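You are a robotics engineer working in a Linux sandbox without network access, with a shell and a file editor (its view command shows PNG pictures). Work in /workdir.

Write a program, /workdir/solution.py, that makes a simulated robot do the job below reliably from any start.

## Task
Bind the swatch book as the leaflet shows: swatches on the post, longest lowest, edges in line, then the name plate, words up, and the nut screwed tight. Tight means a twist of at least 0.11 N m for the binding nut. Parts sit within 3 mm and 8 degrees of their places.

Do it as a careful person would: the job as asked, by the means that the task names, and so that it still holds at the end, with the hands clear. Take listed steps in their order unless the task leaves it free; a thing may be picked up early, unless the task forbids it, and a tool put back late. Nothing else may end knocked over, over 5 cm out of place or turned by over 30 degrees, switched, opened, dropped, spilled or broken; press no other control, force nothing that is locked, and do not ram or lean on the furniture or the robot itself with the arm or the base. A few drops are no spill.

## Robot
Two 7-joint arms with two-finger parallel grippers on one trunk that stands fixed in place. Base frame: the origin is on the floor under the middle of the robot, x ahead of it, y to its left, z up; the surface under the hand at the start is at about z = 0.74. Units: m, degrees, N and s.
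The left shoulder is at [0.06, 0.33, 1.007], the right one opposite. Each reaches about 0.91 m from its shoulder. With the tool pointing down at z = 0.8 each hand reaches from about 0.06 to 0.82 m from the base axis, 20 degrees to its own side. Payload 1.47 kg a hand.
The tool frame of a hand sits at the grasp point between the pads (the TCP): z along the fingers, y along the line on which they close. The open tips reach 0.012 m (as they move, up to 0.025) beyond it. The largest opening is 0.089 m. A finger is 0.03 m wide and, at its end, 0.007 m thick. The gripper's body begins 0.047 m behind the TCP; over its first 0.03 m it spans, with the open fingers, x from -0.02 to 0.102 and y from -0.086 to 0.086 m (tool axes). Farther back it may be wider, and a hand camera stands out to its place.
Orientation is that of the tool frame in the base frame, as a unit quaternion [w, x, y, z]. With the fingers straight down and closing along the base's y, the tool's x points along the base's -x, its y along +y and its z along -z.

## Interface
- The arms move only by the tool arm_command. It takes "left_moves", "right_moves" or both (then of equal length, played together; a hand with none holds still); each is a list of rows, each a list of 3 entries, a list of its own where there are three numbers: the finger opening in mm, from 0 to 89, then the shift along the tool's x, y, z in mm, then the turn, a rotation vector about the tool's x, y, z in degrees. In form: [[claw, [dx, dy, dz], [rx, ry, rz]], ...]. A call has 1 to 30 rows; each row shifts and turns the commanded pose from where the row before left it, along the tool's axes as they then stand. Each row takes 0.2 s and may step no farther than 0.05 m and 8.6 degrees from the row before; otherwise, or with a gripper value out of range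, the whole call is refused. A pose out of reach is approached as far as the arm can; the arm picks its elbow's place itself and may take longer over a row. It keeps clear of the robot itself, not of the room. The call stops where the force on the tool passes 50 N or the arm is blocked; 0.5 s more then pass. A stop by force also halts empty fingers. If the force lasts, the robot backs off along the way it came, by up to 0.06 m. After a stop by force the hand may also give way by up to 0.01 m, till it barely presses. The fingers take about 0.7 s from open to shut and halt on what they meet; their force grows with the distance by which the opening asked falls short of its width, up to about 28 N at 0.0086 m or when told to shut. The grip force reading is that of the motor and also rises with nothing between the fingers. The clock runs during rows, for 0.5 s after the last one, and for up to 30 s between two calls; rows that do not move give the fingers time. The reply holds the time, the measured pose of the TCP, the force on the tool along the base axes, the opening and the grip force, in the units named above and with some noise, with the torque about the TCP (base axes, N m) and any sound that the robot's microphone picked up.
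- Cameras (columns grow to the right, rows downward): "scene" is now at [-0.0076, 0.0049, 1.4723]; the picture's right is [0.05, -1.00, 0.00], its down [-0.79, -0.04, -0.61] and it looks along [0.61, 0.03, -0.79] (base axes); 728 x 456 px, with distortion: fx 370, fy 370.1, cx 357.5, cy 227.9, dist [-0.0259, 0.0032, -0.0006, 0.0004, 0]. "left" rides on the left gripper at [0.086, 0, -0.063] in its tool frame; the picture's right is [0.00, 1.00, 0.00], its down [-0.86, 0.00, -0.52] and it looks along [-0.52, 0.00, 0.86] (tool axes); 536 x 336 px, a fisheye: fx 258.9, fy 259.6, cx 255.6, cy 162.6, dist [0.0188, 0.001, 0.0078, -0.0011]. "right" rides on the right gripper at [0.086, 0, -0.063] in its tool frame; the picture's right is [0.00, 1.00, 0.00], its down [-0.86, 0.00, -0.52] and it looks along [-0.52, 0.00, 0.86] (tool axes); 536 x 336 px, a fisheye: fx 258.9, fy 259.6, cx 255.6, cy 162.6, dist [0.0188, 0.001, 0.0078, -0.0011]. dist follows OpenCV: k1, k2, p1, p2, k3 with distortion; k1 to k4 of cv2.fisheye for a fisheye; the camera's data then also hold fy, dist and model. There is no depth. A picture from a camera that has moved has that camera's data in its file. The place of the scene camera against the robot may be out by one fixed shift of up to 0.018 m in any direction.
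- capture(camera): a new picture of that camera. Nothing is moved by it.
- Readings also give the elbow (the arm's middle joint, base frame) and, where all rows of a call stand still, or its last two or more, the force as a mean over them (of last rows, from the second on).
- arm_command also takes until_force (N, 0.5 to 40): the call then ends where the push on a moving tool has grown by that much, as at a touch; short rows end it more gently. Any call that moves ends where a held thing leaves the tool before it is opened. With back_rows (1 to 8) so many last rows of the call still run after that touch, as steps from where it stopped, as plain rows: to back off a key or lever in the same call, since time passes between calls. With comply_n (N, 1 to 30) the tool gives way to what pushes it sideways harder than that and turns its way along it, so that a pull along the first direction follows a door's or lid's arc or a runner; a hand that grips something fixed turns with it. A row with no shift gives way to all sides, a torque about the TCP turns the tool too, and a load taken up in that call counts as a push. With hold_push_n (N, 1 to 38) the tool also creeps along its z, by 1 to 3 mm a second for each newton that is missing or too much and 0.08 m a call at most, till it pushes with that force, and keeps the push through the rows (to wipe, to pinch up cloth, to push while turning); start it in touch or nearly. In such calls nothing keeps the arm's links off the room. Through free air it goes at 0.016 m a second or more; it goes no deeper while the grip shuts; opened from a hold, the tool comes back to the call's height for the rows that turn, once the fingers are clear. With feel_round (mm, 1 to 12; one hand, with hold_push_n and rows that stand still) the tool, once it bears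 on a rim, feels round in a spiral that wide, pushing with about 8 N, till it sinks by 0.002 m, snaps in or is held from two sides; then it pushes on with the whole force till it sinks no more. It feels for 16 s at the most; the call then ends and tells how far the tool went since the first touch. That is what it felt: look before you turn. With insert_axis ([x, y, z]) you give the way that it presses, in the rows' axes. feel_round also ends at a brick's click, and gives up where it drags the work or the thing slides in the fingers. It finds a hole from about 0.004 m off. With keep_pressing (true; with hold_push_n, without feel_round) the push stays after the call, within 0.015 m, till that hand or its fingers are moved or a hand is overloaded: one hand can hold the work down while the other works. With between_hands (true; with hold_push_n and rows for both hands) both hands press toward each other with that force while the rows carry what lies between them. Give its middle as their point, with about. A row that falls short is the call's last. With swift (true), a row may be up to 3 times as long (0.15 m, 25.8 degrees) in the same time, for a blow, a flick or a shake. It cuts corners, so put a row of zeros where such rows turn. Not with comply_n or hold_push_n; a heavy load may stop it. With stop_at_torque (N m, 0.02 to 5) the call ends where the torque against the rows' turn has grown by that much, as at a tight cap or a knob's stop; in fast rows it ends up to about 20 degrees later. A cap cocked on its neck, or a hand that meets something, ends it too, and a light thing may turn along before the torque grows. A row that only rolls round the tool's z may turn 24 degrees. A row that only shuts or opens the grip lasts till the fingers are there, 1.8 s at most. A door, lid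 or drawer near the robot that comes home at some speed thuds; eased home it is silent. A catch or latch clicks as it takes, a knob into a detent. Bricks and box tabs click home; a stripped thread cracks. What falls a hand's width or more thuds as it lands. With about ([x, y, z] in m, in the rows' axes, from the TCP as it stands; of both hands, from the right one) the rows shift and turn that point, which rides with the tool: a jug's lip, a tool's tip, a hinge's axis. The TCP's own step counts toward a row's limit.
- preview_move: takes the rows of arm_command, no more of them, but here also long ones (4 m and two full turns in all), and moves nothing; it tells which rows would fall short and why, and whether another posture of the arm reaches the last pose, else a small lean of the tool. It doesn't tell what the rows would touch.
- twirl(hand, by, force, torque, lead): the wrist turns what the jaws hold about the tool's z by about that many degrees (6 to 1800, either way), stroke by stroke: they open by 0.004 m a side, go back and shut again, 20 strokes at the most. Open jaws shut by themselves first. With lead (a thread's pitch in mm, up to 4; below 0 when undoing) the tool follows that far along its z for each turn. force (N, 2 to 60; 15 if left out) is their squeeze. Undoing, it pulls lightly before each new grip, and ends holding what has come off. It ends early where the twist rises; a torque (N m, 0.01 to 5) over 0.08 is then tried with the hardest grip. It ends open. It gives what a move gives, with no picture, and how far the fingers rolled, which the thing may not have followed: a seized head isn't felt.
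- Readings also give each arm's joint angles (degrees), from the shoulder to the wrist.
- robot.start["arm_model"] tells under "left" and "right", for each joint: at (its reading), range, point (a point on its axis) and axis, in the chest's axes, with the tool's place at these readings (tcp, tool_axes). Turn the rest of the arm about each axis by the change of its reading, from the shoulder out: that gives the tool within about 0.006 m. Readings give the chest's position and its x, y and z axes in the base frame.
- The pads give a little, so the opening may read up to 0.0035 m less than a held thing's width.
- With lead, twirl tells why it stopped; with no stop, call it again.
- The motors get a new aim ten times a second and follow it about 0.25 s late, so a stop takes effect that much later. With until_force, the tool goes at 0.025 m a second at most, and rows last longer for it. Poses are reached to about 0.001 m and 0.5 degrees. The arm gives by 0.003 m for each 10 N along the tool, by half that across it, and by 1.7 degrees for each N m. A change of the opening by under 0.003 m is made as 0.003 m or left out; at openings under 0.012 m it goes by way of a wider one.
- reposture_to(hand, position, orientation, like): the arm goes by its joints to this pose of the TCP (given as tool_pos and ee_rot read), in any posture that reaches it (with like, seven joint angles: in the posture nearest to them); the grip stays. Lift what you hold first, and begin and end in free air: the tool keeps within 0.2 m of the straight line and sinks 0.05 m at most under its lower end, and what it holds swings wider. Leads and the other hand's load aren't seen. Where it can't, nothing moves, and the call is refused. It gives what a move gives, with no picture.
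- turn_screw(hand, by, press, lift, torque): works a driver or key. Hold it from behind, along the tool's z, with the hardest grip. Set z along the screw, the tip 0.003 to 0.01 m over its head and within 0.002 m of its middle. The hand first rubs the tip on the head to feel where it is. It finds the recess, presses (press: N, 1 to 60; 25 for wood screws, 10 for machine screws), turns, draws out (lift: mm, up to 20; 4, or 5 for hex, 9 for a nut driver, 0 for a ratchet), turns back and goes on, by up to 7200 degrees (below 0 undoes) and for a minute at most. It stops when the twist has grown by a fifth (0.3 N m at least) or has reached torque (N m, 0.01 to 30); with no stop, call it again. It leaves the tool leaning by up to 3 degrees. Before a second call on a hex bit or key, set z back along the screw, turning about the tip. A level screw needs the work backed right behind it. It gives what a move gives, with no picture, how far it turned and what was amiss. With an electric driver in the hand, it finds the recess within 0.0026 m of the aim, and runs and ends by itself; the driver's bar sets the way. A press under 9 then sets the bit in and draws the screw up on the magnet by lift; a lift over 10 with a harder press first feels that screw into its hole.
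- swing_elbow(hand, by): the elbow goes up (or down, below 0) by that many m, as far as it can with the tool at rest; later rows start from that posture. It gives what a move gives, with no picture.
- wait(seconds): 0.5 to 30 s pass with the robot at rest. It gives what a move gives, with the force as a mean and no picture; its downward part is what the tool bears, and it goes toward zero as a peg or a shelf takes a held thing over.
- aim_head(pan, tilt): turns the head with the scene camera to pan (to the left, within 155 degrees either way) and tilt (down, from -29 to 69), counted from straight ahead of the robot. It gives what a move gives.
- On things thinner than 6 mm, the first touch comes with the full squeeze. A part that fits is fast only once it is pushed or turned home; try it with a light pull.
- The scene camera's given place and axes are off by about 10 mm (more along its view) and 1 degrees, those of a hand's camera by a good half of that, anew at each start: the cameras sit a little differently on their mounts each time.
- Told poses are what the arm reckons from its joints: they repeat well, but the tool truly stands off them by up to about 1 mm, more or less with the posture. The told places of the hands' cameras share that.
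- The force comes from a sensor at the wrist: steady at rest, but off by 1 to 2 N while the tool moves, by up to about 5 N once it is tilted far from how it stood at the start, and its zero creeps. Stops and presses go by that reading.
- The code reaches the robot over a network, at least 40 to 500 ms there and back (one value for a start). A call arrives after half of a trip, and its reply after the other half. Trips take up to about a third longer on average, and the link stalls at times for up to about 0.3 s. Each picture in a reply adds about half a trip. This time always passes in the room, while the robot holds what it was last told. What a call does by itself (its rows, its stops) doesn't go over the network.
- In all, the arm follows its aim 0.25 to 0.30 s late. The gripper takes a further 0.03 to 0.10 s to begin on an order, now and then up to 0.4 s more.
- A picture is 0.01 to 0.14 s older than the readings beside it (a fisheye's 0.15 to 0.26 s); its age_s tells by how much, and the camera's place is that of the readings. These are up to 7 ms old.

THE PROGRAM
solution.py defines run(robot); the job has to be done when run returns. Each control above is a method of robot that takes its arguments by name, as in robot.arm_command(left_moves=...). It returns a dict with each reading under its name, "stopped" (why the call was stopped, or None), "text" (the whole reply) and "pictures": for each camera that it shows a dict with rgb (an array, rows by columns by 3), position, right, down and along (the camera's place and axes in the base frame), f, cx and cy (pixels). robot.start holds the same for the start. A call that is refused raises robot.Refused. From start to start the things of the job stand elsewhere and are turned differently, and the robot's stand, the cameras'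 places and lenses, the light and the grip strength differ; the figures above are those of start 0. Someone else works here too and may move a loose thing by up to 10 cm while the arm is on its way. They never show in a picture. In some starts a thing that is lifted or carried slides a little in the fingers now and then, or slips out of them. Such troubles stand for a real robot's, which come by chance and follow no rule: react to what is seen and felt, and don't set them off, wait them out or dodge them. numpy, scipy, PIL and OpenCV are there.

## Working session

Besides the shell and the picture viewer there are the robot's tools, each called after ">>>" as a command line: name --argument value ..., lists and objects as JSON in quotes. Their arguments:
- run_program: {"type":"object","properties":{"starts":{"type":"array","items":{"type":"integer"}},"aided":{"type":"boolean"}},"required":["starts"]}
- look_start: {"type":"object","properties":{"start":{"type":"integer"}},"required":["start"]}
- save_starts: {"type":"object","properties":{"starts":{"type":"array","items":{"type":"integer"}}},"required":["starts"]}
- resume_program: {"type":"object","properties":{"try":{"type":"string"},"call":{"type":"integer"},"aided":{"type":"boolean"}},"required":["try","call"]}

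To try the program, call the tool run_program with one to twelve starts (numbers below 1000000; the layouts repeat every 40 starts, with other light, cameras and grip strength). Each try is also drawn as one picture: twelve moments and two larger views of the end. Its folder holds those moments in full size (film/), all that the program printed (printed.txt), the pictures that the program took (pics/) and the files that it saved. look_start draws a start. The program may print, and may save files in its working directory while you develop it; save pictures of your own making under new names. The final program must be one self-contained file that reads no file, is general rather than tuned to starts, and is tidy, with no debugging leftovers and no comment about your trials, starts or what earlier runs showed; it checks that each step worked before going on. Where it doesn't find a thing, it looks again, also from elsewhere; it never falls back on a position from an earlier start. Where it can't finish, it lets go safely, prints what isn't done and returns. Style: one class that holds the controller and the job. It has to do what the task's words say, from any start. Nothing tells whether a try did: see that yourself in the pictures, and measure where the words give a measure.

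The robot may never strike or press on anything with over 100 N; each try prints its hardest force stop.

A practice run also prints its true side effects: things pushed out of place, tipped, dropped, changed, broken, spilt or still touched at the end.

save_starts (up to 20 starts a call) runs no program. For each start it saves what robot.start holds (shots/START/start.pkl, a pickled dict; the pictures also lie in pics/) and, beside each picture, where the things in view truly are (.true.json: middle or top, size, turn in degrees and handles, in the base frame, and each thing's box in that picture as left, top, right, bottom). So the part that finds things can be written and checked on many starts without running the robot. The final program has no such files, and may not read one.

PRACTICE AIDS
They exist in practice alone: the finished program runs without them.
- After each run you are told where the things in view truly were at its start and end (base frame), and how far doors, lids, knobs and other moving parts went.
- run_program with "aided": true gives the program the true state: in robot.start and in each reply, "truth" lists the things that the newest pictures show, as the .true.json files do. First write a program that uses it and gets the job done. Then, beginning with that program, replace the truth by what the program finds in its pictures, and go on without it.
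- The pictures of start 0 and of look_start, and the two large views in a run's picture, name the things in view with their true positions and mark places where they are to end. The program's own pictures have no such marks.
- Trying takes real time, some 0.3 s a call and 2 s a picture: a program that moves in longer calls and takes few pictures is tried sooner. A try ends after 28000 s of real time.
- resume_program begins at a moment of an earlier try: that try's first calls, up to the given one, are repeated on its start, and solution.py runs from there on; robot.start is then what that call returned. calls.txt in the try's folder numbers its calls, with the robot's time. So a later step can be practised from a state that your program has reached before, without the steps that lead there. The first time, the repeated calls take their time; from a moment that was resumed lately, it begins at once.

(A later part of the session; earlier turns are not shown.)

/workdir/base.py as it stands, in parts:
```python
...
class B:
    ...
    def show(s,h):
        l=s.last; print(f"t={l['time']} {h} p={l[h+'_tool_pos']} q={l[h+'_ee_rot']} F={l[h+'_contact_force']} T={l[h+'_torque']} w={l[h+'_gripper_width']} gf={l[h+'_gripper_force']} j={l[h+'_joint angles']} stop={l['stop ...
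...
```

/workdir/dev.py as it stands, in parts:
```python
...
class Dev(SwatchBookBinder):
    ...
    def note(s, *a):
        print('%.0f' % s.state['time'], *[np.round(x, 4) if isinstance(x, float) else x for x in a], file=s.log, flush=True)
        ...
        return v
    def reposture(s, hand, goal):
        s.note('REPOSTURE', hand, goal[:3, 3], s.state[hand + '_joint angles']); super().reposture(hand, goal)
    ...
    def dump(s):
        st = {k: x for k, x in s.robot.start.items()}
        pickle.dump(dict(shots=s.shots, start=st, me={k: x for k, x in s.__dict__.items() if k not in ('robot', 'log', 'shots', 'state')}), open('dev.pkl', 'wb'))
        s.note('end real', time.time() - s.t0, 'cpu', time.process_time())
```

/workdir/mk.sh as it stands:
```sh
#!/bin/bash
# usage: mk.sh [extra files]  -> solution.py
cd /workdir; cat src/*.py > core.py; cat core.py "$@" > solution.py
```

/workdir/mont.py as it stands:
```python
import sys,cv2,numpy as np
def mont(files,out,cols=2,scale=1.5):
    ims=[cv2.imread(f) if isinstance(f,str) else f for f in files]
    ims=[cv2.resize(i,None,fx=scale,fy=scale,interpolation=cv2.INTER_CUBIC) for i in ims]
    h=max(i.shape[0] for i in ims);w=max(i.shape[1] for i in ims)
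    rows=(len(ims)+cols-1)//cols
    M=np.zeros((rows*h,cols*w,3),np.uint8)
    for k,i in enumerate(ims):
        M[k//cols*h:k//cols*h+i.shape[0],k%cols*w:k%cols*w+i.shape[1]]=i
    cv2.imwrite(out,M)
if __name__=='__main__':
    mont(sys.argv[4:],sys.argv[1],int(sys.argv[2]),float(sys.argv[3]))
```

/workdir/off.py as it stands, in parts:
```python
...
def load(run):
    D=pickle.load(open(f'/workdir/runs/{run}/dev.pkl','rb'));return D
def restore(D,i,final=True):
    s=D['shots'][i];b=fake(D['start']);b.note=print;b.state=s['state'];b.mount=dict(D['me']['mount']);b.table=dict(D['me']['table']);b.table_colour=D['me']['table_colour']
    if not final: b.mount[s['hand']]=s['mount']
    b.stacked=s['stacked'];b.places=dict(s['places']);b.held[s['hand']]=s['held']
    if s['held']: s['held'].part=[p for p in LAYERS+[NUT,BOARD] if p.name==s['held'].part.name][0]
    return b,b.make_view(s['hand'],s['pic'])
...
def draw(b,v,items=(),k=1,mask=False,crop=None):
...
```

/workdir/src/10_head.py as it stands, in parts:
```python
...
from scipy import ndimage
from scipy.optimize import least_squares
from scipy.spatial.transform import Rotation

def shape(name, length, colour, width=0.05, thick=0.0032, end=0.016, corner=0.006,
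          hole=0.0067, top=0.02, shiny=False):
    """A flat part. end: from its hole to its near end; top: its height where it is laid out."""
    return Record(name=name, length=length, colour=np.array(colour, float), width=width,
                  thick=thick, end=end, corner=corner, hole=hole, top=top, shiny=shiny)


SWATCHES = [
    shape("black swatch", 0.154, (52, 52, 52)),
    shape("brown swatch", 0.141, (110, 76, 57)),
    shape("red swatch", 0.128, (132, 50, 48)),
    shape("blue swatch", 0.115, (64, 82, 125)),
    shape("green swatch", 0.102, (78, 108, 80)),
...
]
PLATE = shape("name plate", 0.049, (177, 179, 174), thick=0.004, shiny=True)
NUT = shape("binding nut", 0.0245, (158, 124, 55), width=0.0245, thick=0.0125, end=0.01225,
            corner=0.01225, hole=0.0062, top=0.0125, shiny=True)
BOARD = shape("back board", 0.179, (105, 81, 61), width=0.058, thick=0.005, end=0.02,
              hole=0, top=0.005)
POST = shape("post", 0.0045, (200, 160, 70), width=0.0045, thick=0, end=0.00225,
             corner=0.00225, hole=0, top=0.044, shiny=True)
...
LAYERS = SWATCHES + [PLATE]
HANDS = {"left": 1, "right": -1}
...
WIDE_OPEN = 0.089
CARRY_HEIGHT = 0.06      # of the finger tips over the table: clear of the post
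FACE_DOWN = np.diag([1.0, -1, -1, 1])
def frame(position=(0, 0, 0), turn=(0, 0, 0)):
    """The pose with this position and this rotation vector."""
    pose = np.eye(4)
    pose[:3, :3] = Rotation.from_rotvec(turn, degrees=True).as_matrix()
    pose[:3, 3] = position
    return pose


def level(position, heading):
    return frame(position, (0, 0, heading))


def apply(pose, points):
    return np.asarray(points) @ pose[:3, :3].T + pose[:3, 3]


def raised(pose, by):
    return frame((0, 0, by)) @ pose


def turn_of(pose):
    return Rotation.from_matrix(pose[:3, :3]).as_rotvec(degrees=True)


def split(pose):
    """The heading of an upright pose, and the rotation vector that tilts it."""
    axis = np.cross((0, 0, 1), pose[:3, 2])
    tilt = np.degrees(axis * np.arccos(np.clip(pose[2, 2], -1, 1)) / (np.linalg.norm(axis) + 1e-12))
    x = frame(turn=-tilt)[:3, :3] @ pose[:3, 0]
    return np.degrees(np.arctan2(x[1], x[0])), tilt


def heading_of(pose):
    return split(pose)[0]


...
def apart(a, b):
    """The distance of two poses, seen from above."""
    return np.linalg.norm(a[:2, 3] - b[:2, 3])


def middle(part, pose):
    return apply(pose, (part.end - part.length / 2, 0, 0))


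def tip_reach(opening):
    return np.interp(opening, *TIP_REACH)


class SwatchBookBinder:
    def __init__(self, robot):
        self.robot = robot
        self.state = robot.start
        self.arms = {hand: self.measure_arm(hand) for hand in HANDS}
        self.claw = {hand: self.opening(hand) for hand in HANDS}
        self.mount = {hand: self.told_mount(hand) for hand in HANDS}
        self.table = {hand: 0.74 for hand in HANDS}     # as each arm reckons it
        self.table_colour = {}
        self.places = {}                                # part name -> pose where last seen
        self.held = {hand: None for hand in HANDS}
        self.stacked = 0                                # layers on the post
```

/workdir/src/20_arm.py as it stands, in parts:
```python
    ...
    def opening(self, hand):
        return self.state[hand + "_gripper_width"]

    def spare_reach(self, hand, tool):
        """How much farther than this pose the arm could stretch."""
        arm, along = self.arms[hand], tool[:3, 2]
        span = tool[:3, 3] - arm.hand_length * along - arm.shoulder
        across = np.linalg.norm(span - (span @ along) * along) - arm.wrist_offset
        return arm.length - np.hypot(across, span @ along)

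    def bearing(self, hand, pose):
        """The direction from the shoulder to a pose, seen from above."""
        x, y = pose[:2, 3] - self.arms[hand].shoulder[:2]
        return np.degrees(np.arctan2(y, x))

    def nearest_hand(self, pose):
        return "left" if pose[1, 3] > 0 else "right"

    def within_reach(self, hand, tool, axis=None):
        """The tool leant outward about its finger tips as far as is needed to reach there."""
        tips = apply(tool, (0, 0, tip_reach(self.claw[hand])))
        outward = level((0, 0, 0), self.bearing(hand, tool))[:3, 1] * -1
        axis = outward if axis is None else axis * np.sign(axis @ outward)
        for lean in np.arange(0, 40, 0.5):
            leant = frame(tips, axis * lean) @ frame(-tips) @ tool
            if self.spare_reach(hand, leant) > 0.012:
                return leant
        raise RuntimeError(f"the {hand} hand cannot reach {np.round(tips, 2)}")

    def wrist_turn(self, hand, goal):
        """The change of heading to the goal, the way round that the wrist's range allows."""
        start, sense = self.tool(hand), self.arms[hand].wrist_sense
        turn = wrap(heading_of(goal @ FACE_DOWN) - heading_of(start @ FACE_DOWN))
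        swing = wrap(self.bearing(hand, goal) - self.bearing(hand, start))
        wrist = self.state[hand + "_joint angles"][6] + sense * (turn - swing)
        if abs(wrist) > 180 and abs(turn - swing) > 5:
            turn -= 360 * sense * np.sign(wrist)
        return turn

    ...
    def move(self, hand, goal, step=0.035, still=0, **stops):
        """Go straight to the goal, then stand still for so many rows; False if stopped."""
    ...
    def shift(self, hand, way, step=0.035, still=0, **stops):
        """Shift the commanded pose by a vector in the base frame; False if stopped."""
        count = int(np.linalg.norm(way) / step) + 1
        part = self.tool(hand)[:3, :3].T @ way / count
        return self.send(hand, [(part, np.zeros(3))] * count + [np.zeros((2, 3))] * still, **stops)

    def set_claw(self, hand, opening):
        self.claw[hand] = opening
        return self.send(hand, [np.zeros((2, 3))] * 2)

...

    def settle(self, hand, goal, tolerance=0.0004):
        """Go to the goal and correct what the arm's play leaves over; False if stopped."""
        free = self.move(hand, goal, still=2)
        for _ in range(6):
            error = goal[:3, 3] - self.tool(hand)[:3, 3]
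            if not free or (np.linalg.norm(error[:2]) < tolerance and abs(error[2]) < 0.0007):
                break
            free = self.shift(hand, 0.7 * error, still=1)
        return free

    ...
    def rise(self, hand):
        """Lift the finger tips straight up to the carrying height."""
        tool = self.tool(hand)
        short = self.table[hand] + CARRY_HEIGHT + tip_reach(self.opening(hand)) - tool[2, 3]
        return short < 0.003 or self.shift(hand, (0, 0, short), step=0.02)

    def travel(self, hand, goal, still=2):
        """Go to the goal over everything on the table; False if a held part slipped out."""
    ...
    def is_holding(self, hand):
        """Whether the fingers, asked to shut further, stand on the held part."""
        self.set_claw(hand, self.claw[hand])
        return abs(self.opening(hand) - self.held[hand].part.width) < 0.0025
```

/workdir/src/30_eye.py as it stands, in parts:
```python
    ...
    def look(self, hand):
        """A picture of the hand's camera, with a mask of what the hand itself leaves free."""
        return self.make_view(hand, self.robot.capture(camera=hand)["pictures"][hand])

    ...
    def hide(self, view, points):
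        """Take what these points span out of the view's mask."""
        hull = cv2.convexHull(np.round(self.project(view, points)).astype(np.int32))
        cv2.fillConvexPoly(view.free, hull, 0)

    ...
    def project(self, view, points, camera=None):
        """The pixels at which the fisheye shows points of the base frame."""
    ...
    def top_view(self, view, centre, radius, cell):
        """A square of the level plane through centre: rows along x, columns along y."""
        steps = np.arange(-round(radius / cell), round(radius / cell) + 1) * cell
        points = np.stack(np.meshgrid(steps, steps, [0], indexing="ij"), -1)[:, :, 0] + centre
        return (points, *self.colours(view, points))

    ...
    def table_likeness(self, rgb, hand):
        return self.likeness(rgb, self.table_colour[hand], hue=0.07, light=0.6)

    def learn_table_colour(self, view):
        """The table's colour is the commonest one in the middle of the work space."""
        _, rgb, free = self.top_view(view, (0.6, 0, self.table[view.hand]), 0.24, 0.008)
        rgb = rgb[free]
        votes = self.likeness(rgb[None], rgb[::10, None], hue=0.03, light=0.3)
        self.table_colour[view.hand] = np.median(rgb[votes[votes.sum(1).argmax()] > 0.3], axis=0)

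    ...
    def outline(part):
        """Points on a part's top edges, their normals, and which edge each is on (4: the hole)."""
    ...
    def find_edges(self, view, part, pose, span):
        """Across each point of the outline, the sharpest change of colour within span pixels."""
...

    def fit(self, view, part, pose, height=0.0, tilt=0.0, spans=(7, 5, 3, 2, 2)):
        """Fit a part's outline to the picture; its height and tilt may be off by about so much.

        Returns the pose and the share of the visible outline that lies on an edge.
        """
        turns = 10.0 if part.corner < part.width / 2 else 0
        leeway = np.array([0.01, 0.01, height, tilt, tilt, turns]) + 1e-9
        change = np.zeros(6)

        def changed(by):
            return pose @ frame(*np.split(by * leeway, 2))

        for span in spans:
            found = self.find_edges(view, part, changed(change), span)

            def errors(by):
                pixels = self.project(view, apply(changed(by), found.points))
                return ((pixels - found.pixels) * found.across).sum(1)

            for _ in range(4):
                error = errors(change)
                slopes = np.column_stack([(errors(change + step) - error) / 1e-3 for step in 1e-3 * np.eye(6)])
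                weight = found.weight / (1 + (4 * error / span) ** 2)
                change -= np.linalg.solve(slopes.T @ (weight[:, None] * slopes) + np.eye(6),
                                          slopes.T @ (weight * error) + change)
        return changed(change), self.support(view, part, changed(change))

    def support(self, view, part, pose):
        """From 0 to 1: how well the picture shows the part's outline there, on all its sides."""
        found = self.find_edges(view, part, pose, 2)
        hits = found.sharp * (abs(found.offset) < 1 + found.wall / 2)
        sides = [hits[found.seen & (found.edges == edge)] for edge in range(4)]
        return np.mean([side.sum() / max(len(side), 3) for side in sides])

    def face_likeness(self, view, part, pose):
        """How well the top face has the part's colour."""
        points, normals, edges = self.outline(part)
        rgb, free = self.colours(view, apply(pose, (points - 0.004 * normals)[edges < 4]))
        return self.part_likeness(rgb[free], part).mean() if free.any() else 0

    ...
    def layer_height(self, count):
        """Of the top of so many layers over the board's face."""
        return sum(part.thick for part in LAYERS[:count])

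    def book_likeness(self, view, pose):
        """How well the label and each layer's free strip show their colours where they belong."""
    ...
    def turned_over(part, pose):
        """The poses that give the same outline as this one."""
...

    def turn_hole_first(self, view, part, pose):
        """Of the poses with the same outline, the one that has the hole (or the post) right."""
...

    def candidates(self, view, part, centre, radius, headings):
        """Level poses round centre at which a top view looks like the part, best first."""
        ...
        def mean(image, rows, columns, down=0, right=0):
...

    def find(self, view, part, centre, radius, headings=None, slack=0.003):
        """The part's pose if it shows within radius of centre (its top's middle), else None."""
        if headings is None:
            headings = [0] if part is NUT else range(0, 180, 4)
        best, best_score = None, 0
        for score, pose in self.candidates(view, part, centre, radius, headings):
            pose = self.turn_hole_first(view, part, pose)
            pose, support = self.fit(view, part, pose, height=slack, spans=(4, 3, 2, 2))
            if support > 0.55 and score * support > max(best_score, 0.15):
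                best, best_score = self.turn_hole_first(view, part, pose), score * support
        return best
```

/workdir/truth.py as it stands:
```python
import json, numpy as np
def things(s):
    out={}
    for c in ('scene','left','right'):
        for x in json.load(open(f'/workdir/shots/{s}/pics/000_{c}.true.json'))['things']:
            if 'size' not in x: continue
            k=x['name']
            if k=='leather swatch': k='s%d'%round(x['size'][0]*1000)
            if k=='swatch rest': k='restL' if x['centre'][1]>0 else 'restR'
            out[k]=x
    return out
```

```bash
cd /workdir; python3 - <<'E'
p='/workdir/src/10_head.py';s=open(p).read()
s=s.replace("from scipy.optimize import least_squares\n","")
s=s.replace('''          hole=0.0067, top=0.02, shiny=False):
    """A flat part. end: from its hole to its near end; top: its height where it is laid out."""
    return Record(name=name, length=length, colour=np.array(colour, float), width=width,
                  thick=thick, end=end, corner=corner, hole=hole, top=top, shiny=shiny)
''','''          hole=0.0067, top=0.02, grip=0.025, shiny=False):
    """A flat part. end and grip: from its hole to its near end and back to where it is gripped;
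    top: its height where it is laid out."""
    return Record(name=name, length=length, colour=np.array(colour, float), width=width, thick=thick,
                  end=end, corner=corner, hole=hole, top=top, grip=grip, shiny=shiny)
''')
s=s.replace('thick=0.004, shiny=True','thick=0.004, grip=0.015, shiny=True')
s=s.replace('top=0.0125, shiny=True','top=0.0125, grip=0, shiny=True')
s=s.replace('hole=0, top=0.005)','hole=0, top=0.005, grip=0.045)')
s=s.replace('''class SwatchBookBinder:''','''def adjust(errors, values, weight, scale, rounds=4):
    """Least squares that disregard errors far over scale, for values expected within about 1."""
    unit = np.eye(len(values))
    for _ in range(rounds):
        error = errors(values)
        slopes = np.column_stack([(errors(values + 1e-3 * step) - error) / 1e-3 for step in unit])
        trust = weight / (1 + (error / scale) ** 2)
        values = values - np.linalg.solve(slopes.T @ (trust[:, None] * slopes) + unit,
                                          slopes.T @ (trust * error) + values)
    return values


class SwatchBookBinder:''')
s=s.replace('''        self.table_colour = {}
''','''        self.table_colour = {}
        self.views = []                                 # of the survey, for finding free room
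''')
open(p,'w').write(s)

p='/workdir/src/30_eye.py';s=open(p).read()
a=s.index('        for span in spans:\n            found = self.find_edges(view, part, changed');b=s.index('    def support(')
s=s[:a]+'''        for span in spans:
            found = self.find_edges(view, part, changed(change), span)
            change = adjust(lambda by: self.edge_errors(view, changed(by), found),
                            change, found.weight, span / 4)
        return changed(change)

'''+s[b:]
s=s.replace('''    def fit(self, view, part, pose, height=0.0, tilt=0.0, spans=(7, 5, 3, 2, 2)):
        """Fit a part's outline to the picture; its height and tilt may be off by about so much.

        Returns the pose and the share of the visible outline that lies on an edge.
        """
''','''    def edge_errors(self, view, pose, found, camera=None):
        """By how many pixels a part at this pose misses the edges found."""
        pixels = self.project(view, apply(pose, found.points), camera)
        return ((pixels - found.pixels) * found.across).sum(1)

    def fit(self, view, part, pose, height=0.0, tilt=0.0, spans=(7, 5, 3, 2, 2)):
        """Fit a part's outline to the picture; its height and tilt may be off by about so much."""
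''')
s=s.replace('''    def support(self, view, part, pose):
        """From 0 to 1: how well the picture shows the part's outline there, on all its sides."""''','''    def support(self, view, part, pose, edges=range(4)):
        """From 0 to 1: how well the picture shows these edges of the part there."""''')
s=s.replace("for edge in range(4)]\n        return np.mean","for edge in edges]\n        return np.mean")
a=s.index('    def find(self')
s=s[:a]+'''    def is_shown(self, view, part, pose):
        """Whether the view shows the part there. Light parts stand out, so more is asked of them."""
        if part is BOARD:
            strips = self.book_likeness(view, pose)
            face = strips.mean() if self.stacked else self.face_likeness(view, part, pose)
            return self.support(view, part, pose) > 0.6 and strips[0] > 0.4 and face > 0.25
        return self.support(view, part, pose) > (0.92 if part.colour.max() > 150 else 0.7)

    def find(self, view, part, centre, radius, headings=None, slack=0.003):
        """The part's pose if it shows within radius of centre (its top's middle), else None."""
        if headings is None or part is NUT:
            headings = [0] if part is NUT else range(0, 180, 4)
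        best, best_score = None, 0
        for score, pose in self.candidates(view, part, centre, radius, headings):
            pose = self.fit(view, part, self.turn_hole_first(view, part, pose), slack, spans=(4, 3, 2, 2))
            pose = self.turn_hole_first(view, part, pose)
            score *= self.support(view, part, pose) ** 2
            if score > best_score and abs(pose[2, 3] - centre[2]) < 2 * slack and self.is_shown(view, part, pose):
                best, best_score = pose, score
        return best
'''
open(p,'w').write(s)

p='/workdir/src/20_arm.py';s=open(p).read()
a=s.index('    def within_reach');b=s.index('    def wrist_turn')
s=s[:a]+'''    def within_reach(self, hand, tool, point, axis=None):
        """The tool leant about a point, and about an axis if given, till the arm reaches it."""
        outward = -level((0, 0, 0), self.bearing(hand, tool))[:3, 1]
        axis = outward if axis is None else axis * np.copysign(1, axis @ outward)
        for lean in np.arange(0, 40, 0.5):
            leant = frame(point, axis * lean) @ frame(-point) @ tool
            if self.spare_reach(hand, leant) > 0.012:
                return leant
        raise RuntimeError(f"the {hand} hand cannot reach {np.round(point, 2)}")

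'''+s[b:]
a=s.index('    def settle');b=s.index('    def reposture')
s=s[:a]+'''    def settle(self, hand, goal, point=(0, 0, 0)):
        """Go to the goal and correct what the arm's play leaves over at a point of the tool."""
        free = self.move(hand, goal, still=2)
        for _ in range(6):
            error = apply(goal, point) - apply(self.tool(hand), point)
            if not free or (np.linalg.norm(error[:2]) < 0.0003 and abs(error[2]) < 0.0007):
                break
            free = self.shift(hand, 0.7 * error, still=1)
        return free

    def lower(self, hand, by, force=3, step=0.004):
        """Go straight down, gently; False if the hand or what it holds touched something."""
        return self.shift(hand, (0, 0, -by), step=step, until_force=force)

'''+s[b:]
open(p,'w').write(s)
E
cat > src/40_survey.py <<'E'

    # ---------------------------------------------------------------- survey

    def look_at(self, hand, point, heading, height):
        """A picture of a point, from so high over the table and with the camera at this heading."""
        camera, point = self.mount[hand][:3, 3], np.array([*point[:2], self.table[hand]])
        ahead = camera[0] - (height - camera[2]) * np.tan(np.radians(20))
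        pose = level(point, heading) @ frame((-ahead, 0, height)) @ FACE_DOWN
        self.travel(hand, self.within_reach(hand, pose, point), still=3)
        return self.look(hand)

    def calibrate(self, hand, views, places):
        """Adjust the camera's mount till all views agree on where the swatches lie."""
        parts = [part for part in SWATCHES if part.name in places]
        told, sightings = self.mount[hand], []
        for v, view in enumerate(views):
            for p, part in enumerate(parts):
                place = places[part.name]
                pose = self.find(view, part, middle(part, place), 0.04,
                                 heading_of(place) + np.arange(-8, 9, 4), slack=0.01)
                if pose is not None:
                    pose = min(self.turned_over(part, pose), key=lambda option: apart(option, place))
                    sightings.append((v, p, self.find_edges(view, part, pose, 2)))
        if len({v for v, _, _ in sightings}) < len(views) - 1:
            return False

        def unpack(values):
            mount = told @ frame(0.006 * values[:3], 0.6 * values[3:6])
            moves, strays = np.split(values[6:].reshape(-1, 3), [len(parts)])
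            poses = [places[part.name] @ level((0.02 * x, 0.02 * y, 0), 3 * turn)
                     for part, (x, y, turn) in zip(parts, moves)]
            return mount, poses, [frame(0.0003 * stray) @ view.tool @ mount for view, stray in zip(views, strays)]

        def errors(values):
            _, poses, cameras = unpack(values)
            return np.concatenate([self.edge_errors(views[v], poses[p], found, cameras[v])
                                   for v, p, found in sightings])

        values = np.zeros(6 + 3 * len(parts) + 3 * len(views))
        for scale in (10, 2, 0.7, 0.5):
            if scale < 1:
                sightings = [(v, p, self.find_edges(view, part, poses[p], 2))
                             for v, view in enumerate(views) for p, part in enumerate(parts)]
            weight = np.concatenate([found.weight * (found.edges < 4) for _, _, found in sightings])
            values = adjust(errors, values, weight, scale)
            self.mount[hand], poses, _ = unpack(values)
        self.note("calibrated", hand, len(parts), np.round(values[:6], 1), np.median(abs(errors(values))[weight > 0.3]), values[-3 * len(views):])
        self.places.update({part.name: pose for part, pose in zip(parts, poses)})
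        return np.median(abs(errors(values))[weight > 0.3]) < 0.4

    def survey(self, hand):
        """Calibrate the hand's camera on the swatches on its side of the table."""
        side = HANDS[hand]
        self.reposture(hand, level((0.42, 0.3 * side, self.table[hand] + 0.28), -90 * side) @ FACE_DOWN)
        for x, y in ((0.56, 0.2), (0.62, 0.1), (0.5, 0.3)):
            centre = np.array([x, side * y, self.table[hand] + SWATCHES[0].top])
            views = [self.look_at(hand, centre, -90 * side, 0.3)]
            self.learn_table_colour(views[0])
            places = {}
            for part in SWATCHES:
                pose = self.find(views[0], part, centre, 0.24, slack=0.01)
                if pose is not None and middle(part, pose)[1] * side > 0:
                    places[part.name] = raised(pose, centre[2] - pose[2, 3])
            if len(places) < 2:
                continue
            centre = np.mean([middle(part, places[part.name]) for part in SWATCHES if part.name in places], 0)
            for heading, height, ahead in ((-90, 0.16, -0.04), (0, 0.24, 0), (90, 0.16, 0.04), (90, 0.28, -0.15)):
                views.append(self.look_at(hand, centre + (ahead, 0, 0), heading * side, height))
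            if self.calibrate(hand, views, places):
                self.views += views + [self.look_at(hand, (0.58, 0), 90 * side, 0.28)]
                return
        raise RuntimeError(f"the {hand} camera could not be calibrated on the swatches")

    def footprint(self, part, margin=0.0):
        """Points all over a part's top face, in its own frame."""
        xs = np.linspace(part.end - part.length - margin, part.end + margin, 2 + int(part.length / 0.015))
        return np.array([(x, y, 0) for x in xs for y in np.linspace(-1, 1, 5) * (part.width / 2 + margin)])

    def free_room(self, without=None):
        """A function that tells how far points are from all that is not bare table."""
        centre, radius, cell = np.array([0.55, 0]), 0.42, 0.003
        bare = False
        for view in self.views:
            _, rgb, free = self.top_view(view, (*centre, self.table[view.hand]), radius, cell)
            bare |= free & (self.table_likeness(cv2.GaussianBlur(rgb, (0, 0), 0.7), view.hand) > 0.4)
        bare = ndimage.median_filter(bare.astype(np.uint8), 3)

        def cells(points):
            return np.clip(np.round((points[..., :2] - centre + radius) / cell).astype(np.int32), 0, len(bare) - 1)

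        for part in LAYERS + [NUT, BOARD]:
            if part.name in self.places:
                corners = cells(apply(self.places[part.name], self.footprint(part, 0.005 * (part is without))))
                cv2.fillConvexPoly(bare, cv2.convexHull(corners[:, ::-1].copy()), int(part is without))
        distance = ndimage.distance_transform_edt(bare) * cell
        return lambda points: distance[tuple(np.moveaxis(cells(points), -1, 0))]

    def spots(self):
        """A grid over the part of the table that the hands reach."""
        return np.array([(x, y, 0) for x in np.arange(0.3, 0.7, 0.005) for y in np.arange(-0.3, 0.3, 0.005)])

    def feel_table(self, hand):
        """Touch the bare table to learn its height, and with it that of the camera."""
        spots = self.spots()
        merit = np.minimum(self.free_room()(spots), 0.04) - 0.03 * np.linalg.norm(spots - (0.52, 0, 0), axis=1)
        self.set_claw(hand, 0.02)
        reach = tip_reach(0.02)
        self.travel(hand, level(spots[merit.argmax()] + (0, 0, self.table[hand] + reach + 0.025), 0) @ FACE_DOWN)
        if self.lower(hand, 0.05, step=0.002):
            raise RuntimeError(f"the {hand} hand did not feel the table")
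        higher = self.tool(hand)[2, 3] - reach - self.table[hand]
        self.note("table", hand, higher, self.state[hand + "_contact_force"], spots[merit.argmax()])
        self.table[hand] += higher
        self.mount[hand] = frame((0, 0, -higher)) @ self.mount[hand]
        self.rise(hand)
        self.set_claw(hand, WIDE_OPEN)

    def spot(self, view, part, slack=0.003, height=None):
        """Look for a part all over a view, and note its place if it shows."""
        height = part.top if height is None else height
        pose = self.find(view, part, np.array([0.58, 0, self.table[view.hand] + height]), 0.38, slack=slack)
        if pose is not None:
            self.places[part.name] = pose
        return pose is not None

    def list_parts(self):
        """Note the places of all parts that the survey's views show."""
        for part in LAYERS + [NUT, BOARD]:
            if part.name not in self.places:
                any(self.spot(view, part) for view in self.views[::-1])
E
cat > src/50_job.py <<'E'

    # ------------------------------------------------------------------- job

    def grasp_pose(self, hand, part, pose):
        """The tool's pose with the fingers at the part's long sides and the camera at its near end."""
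        depth = min(part.thick + 0.0025, pose[2, 3] - self.table[hand] - (0.003 if part is NUT else 0.0007))
        tool = pose @ frame((-part.grip, 0, tip_reach(part.width) - depth)) @ FACE_DOWN
        return self.within_reach(hand, tool, apply(pose, (-part.grip, 0, -part.thick / 2)))

    def pick(self, hand, part):
        """Take the part from where it was last seen; False if it is not there or was not got."""
        self.set_claw(hand, part.width + 0.014)
        for _ in range(4):
            pose = self.places[part.name]
            tool = self.grasp_pose(hand, part, pose)
            self.travel(hand, raised(tool, self.table[hand] + CARRY_HEIGHT + 0.025 - tool[2, 3]), still=3)
            view = self.look(hand)
            found = self.find(view, part, middle(part, pose), 0.02, heading_of(pose) + np.arange(-8, 9, 4))
            if found is None:
                self.note("not found", part.name)
                return False
            self.places[part.name] = found
            self.note("seen", part.name, 1000 * (found - pose)[:3, 3], heading_of(found) - heading_of(pose), self.support(view, part, found))
            if apart(found, pose) < 0.01:
                break
        tool = self.grasp_pose(hand, part, found)
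        self.settle(hand, raised(tool, found[2, 3] + 0.006 - (tool[2, 3] - tip_reach(part.width))))
        if not self.lower(hand, self.tool(hand)[2, 3] - tool[2, 3]):
            self.note("touch at pick")
        self.set_claw(hand, part.width - 0.006)
        self.held[hand] = Record(part=part, pose=np.linalg.inv(self.tool(hand)) @ found)
        self.note("gripped", part.name, self.opening(hand), self.state[hand + "_gripper_force"], 1000 * self.held[hand].pose[:3, 3], turn_of(FACE_DOWN @ self.held[hand].pose))
        return self.rise(hand) and self.is_holding(hand)

    def see_held(self, view):
        """Measure how the part sits in the fingers, and take it out of the view's mask."""
        held = self.held[view.hand]
        pose = self.fit(view, held.part, view.tool @ held.pose, height=0.002, tilt=3)
        held.pose = np.linalg.inv(view.tool) @ pose
        self.note("held", 1000 * held.pose[:3, 3], turn_of(FACE_DOWN @ held.pose), [round(self.support(view, held.part, pose, [e]), 2) for e in range(5)])
        points = self.outline(held.part)[0]
        self.hide(view, apply(pose, np.vstack([points, points - (0, 0, held.part.thick)])))

    def find_post(self, view):
        """The top of the post, if it is about where the book was last seen."""
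        part = ([BOARD] + LAYERS)[self.stacked]
        pose = self.fit(view, part, self.places[part.name])
        top = frame((*pose[:2, 3], self.table[view.hand] + POST.top))
        top = self.fit(view, POST, top, spans=(3, 2, 2))
        self.note("post", 1000 * (pose - self.places[part.name])[:3, 3], 1000 * (top - pose)[:2, 3], [round(self.support(view, part, pose, [e]), 2) for e in range(4)], self.support(view, POST, top))
        return top[:3, 3]

    def thread(self, hand):
        """Put the held part's hole over the post and lower it till the fingers near the stack."""
        held, book = self.held[hand], self.places[BOARD.name]
        part, heading = held.part, heading_of(book)
        top = np.array([*book[:2, 3], self.table[hand] + POST.top])
        self.travel(hand, level(top, heading) @ frame((part.grip - 0.07, 0, 0.025)) @ np.linalg.inv(held.pose), still=3)
        view = self.look(hand)
        self.see_held(view)
        top = self.find_post(view)
        hover = level(top + (0, 0, part.thick + 0.002), heading) @ np.linalg.inv(held.pose)
        self.move(hand, raised(hover, 0.006))
        self.settle(hand, hover, held.pose[:3, 3])
        self.note("hover", 1000 * (apply(self.tool(hand), held.pose[:3, 3]) - top))
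        self.look(hand)
        through = self.lower(hand, 0.006, step=0.001)
        self.note("through", through, 1000 * (apply(self.tool(hand), held.pose[:3, 3]) - top), self.state[hand + "_contact_force"])
        if not through:
            self.look(hand)
            return False
        tips = self.tool(hand)[2, 3] - tip_reach(part.width)
        self.lower(hand, tips - self.table[hand] - BOARD.thick - self.layer_height(self.stacked) - 0.0007)
        self.note("down", 1000 * (apply(self.tool(hand), held.pose[:3, 3]) - top), self.state[hand + "_contact_force"])
        self.look(hand)
        return True

    def release(self, hand):
        self.set_claw(hand, self.held[hand].part.width + 0.012)
        self.held[hand] = None
        self.rise(hand)

    def inspect(self, hand):
        """Look at the book from above and measure where the board and the top layer lie."""
        book = self.places[BOARD.name]
        view = self.look_at(hand, middle(BOARD, book), heading_of(book), 0.19)
        found = self.find(view, BOARD, middle(BOARD, book), 0.02, heading_of(book) + np.arange(-8, 9, 4))
        if found is None:
            self.note("book not found")
            found = self.fit(view, BOARD, book)
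        self.places[BOARD.name] = found
        self.note("book", 1000 * (found - book)[:3, 3], heading_of(found), self.support(view, BOARD, found), self.book_likeness(view, found))
        if self.stacked:
            part = LAYERS[self.stacked - 1]
            pose = self.fit(view, part, raised(found, self.layer_height(self.stacked)), height=0.002)
            self.places[part.name] = pose
            self.note("layer", part.name, 1000 * (np.linalg.inv(found) @ pose)[:3, 3], heading_of(pose) - heading_of(found), self.support(view, part, pose))

    def stack_layers(self):
        for part in LAYERS[self.stacked:]:
            hand = self.nearest_hand(self.places[part.name])
            if not self.pick(hand, part) or not self.thread(hand):
                return
            self.release(hand)
            self.stacked += 1
            self.inspect(hand)
E
cat > r1.py <<'E'
def run(robot):
    b = Dev(robot)
    try:
        for hand in HANDS:
            b.survey(hand)
        b.list_parts()
        for hand in HANDS:
            b.feel_table(hand)
        b.inspect('right')
        b.stack_layers()
    finally:
        b.dump()
E
./mk.sh dev.py r1.py; python3 -c "import solution"
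```

```text
(no output)
```

>>> run_program --starts '[0]' --aided true

```text
start 0: the program ran to its end; ended at 202 s after 98 calls; force stops 0; side effects: sw brown is still touched; picture: runs/008_start0/film.png
truly, at the start (base frame, m): back board middle [0.586, 0.029, 0.762], turned 91.0 degrees; leather swatch middle [0.592, -0.173, 0.758], turned -94.0 degrees; leather swatch middle [0.521, 0.235, 0.758], turned -90.0 degrees; leather swatch middle [0.436, -0.161, 0.758], turned -94.0 degrees; leather swatch middle [0.677, 0.235, 0.758], turned -90.0 degrees; leather swatch middle [0.443, 0.234, 0.758], turned -90.0 degrees; leather swatch middle [0.67, -0.179, 0.758], turned -94.0 degrees; leather swatch middle [0.599, 0.235, 0.758], turned -90.0 degrees; leather swatch middle [0.514, -0.167, 0.758], turned -94.0 degrees; name plate middle [0.483, 0.108, 0.758], turned -96.0 degrees; binding nut middle [0.457, -0.002, 0.746], turned 173.0 degrees; swatch rest middle [0.56, 0.235, 0.748], turned -90.0 degrees; plate block middle [0.483, 0.108, 0.748], turned -96.0 degrees; swatch rest middle [0.553, -0.17, 0.748], turned -94.0 degrees; brown mailer left inner wall middle [0.59, -0.391, 0.741], turned to 0.0 degrees (shut 90.0, open 0.0); brown mailer left wall top middle [0.59, -0.425, 0.741], turned to 0.0 degrees (shut 90.0, open 0.0)
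truly, at the end (base frame, m): back board middle [0.586, 0.029, 0.762], turned 91.0 degrees; leather swatch middle [0.586, 0.02, 0.746], turned 90.0 degrees; leather swatch middle [0.588, 0.009, 0.783], turned 90.0 degrees; leather swatch middle [0.436, -0.161, 0.758], turned -94.0 degrees; leather swatch middle [0.677, 0.235, 0.758], turned -90.0 degrees; leather swatch middle [0.443, 0.234, 0.758], turned -90.0 degrees; leather swatch middle [0.67, -0.179, 0.758], turned -94.0 degrees; leather swatch middle [0.599, 0.235, 0.758], turned -90.0 degrees; leather swatch middle [0.514, -0.167, 0.758], turned -94.0 degrees; name plate middle [0.483, 0.108, 0.758], turned -96.0 degrees; binding nut middle [0.457, -0.002, 0.746], turned 173.0 degrees; swatch rest middle [0.553, -0.17, 0.748], turned -94.0 degrees; plate block middle [0.483, 0.108, 0.748], turned -96.0 degrees; brown mailer left front ear middle [0.506, -0.471, 0.741], turned to -0.0 degrees (shut 90.0, open 0.0); brown mailer front wall middle [0.505, -0.58, 0.741], turned to 0.0 degrees (shut 90.0, open 0.0); brown mailer left outer wall middle [0.59, -0.46, 0.741], turned to -0.0 degrees (shut 90.0, open 0.0)
truly, parts that move: brown mailer left inner wall turns from 90 (shut) to 0 (open) degrees: 0 at the start, 0 to 0 on the way, 0 at the end; brown mailer left wall top turns from 90 (shut) to 0 (open) degrees: 0 at the start, 0 to 0 on the way, 0 at the end; brown mailer left front ear turns from 90 (shut) to 0 (open) degrees: -0 at the start, -0 to -0 on the way, -0 at the end; brown mailer front wall turns from 90 (shut) to 0 (open) degrees: 0 at the start, 0 to 0 on the way, 0 at the end; brown mailer left outer wall turns from 90 (shut) to 0 (open) degrees: -0 at the start, -0 to -0 on the way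, -0 at the end
```

```bash
cd /workdir; cat runs/008_start0/dev.txt | cut -c1-220
```

```text
0 REPOSTURE left [0.42 0.3  1.02] [104.1, -30.4, -74.9, 116.0, -30.6, 75.0, -139.9]
6 look 0 left run/survey/look_at j [ 12  10   8  93  -1  77 -70]
11 look 1 left run/survey/look_at j [  9  -3   6 132   0  51 -75]
16 look 2 left run/survey/look_at j [  8   4   6 111   0  66  14]
20 look 3 left run/survey/look_at j [ 14  12   1 114   0  55 104]
24 look 4 left run/survey/look_at j [ 13 -32   2 138   1  75 104]
24 calibrated left 5 [-0.2 -0.9  0.7 -0.3  0.1 -0.9] 0.1655 [-1.04 -0.61 -0.12  0.97  0.93 -0.38  0.4  -0.26  0.61  0.29  0.35 -0.25 -0.63 -0.41  0.09]
32 look 5 left run/survey/look_at j [ 21  26  12  75  -5  80 123]
32 REPOSTURE right [ 0.42 -0.3   1.02] [56.0, -27.6, -67.7, 130.4, -28.5, 63.5, -115.7]
41 look 6 right run/survey/look_at j [ 12  10   8  92  -2  78 -70]
47 look 7 right run/survey/look_at j [ 11   6   8 121  -1  53 -70]
51 look 8 right run/survey/look_at j [16 13  2 98  0 68 18]
56 look 9 right run/survey/look_at j [ 25  21  -8 101   4  58 105]
59 look 10 right run/survey/look_at j [ 26 -22  -5 130  -2  72 112]
59 calibrated right 4 [-0.4  0.9  1.4  1.4  0.9 -0.1] 0.1542 [-0.45  0.16 -0.38  0.08 -0.04  0.07  0.21 -0.52 -0.05 -0.    0.21  0.04  0.17  0.2   0.28]
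64 look 11 right run/survey/look_at j [ 29  24  -1  77   0  79 119]
81 stop left stopped in row 15 (left hand): the force on the tool changed by as much as was asked; the commanded pose now lies on the row's line, as far along as the tool got F [-0.2, 0.2, 1.1] p [0.514, 0.0001, 0.765]
81 table left -0.0001 [-0.2, 0.2, 1.1] [0.52 0.   0.  ]
100 stop right stopped in row 15 (right hand): the force on the tool changed by as much as was asked; the commanded pose now lies on the row's line, as far along as the tool got F [-0.3, -0.7, 0.2] p [0.5144, 0.0015, 0.7
100 table right 0.0003 [-0.3, -0.7, 0.2] [0.52 0.   0.  ]
108 look 12 right run/inspect/look_at j [ 43  34 -14  77   8  70 118]
108 book [-0.38 -2.25  2.23] -89.1274 0.8356013 [0.97]
116 look 13 right run/stack_layers/pick j [  8  29  13 103  -9  49 -60]
116 seen black swatch [0.45 2.65 0.89] 0.1174 0.7098049
130 gripped black swatch 0.0497 15.0 [24.96  0.43 17.41] [-0.09  0.24  0.06]
139 look 14 right run/stack_layers/thread j [ 47  42 -17  82  13  58 116]
139 held [22.13  0.35 17.78] [0.31 0.29 0.19] [np.float32(1.0), np.float32(0.98), np.float32(0.0), np.float32(0.95), np.float32(0.84)]
139 post [-0.26  3.74 -0.  ] [-0.24  0.03] [np.float32(0.77), np.float32(0.19), np.float32(0.0), np.float32(0.9)] 0.7451899
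142 hover [-0.03  0.25  5.37]
142 look 15 right run/stack_layers/thread j [ 45  40 -18  90  14  54 112]
145 through True [-0.03 -0.05 -1.53] [-0.3, -0.4, -0.1]
148 down [ -0.73   0.15 -32.23] [0.1, -0.4, -0.3]
148 look 16 right run/stack_layers/thread j [ 44  43 -17  91  15  49 112]
154 look 17 right stack_layers/inspect/look_at j [ 46  34 -18  77  11  70 116]
154 book [-0.3   0.21  0.76] -89.2027 0.92996377 [0.9  0.88]
154 layer black swatch [ 0.94  2.18 11.12] 0.1294 0.80254984
164 look 18 left run/stack_layers/pick j [  4  12   4 128  -1  40  99]
164 seen brown swatch [-0.36  0.66  0.69] 0.0026 0.9707451
177 gripped brown swatch 0.0497 15.2 [25.65  0.07 16.97] [ 0.32 -0.32 -0.09]
186 look 19 left run/stack_layers/thread j [  4  41  34  90 -26  58 -44]
186 held [24.55  0.33 17.15] [-0.33  2.69  0.79] [np.float32(1.0), np.float32(1.0), np.float32(0.0), np.float32(0.88), np.float32(1.0)]
186 post [-0.37 -0.44 -0.  ] [-0.82 -0.09] [np.float32(0.72), np.float32(0.3), np.float32(0.0), np.float32(0.93)] 0.39794827
198 hover [-0.47  0.31  4.47]
198 look 20 left run/stack_layers/thread j [  8  46  34  86 -26  55 -42]
201 stop left stopped in row 5 (left hand): the force on the tool changed by as much as was asked; the commanded pose now lies on the row's line, as far along as the tool got F [-0.2, 0.7, 0.9] p [0.5876, -0.0205, 0.8034
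201 through False [-0.27 -0.99  3.47] [-0.2, 0.7, 0.9]
201 look 21 left run/stack_layers/thread j [  8  46  33  85 -26  55 -42]
201 end real 149.4466 cpu 10.6627
```

```bash
cd /workdir; export OMP_NUM_THREADS=1 OPENBLAS_NUM_THREADS=1; python3 - <<'E'
from off import *
D=load('008_start0');ims=[]
for i in (12,13,14,15,16,17,19,20,21):
    b,v=restore(D,i);n=D['shots'][min(i+1,21)];items=[]
    if i in(12,17): items=[(BOARD,n['places'][BOARD.name])]+([(SWATCHES[0],n['places']['black swatch'])] if i==17 else [])
    if i==13: items=[(SWATCHES[0],n['places']['black swatch'])]
    if b.held[v.hand]: items=[(b.held[v.hand].part,v.tool@b.held[v.hand].pose)]
    ims.append(draw(b,v,items,k=2,crop=(125,0,395,260)))
mont(ims,'v/a.png',3,1)
E
```

```text
(no output)
```

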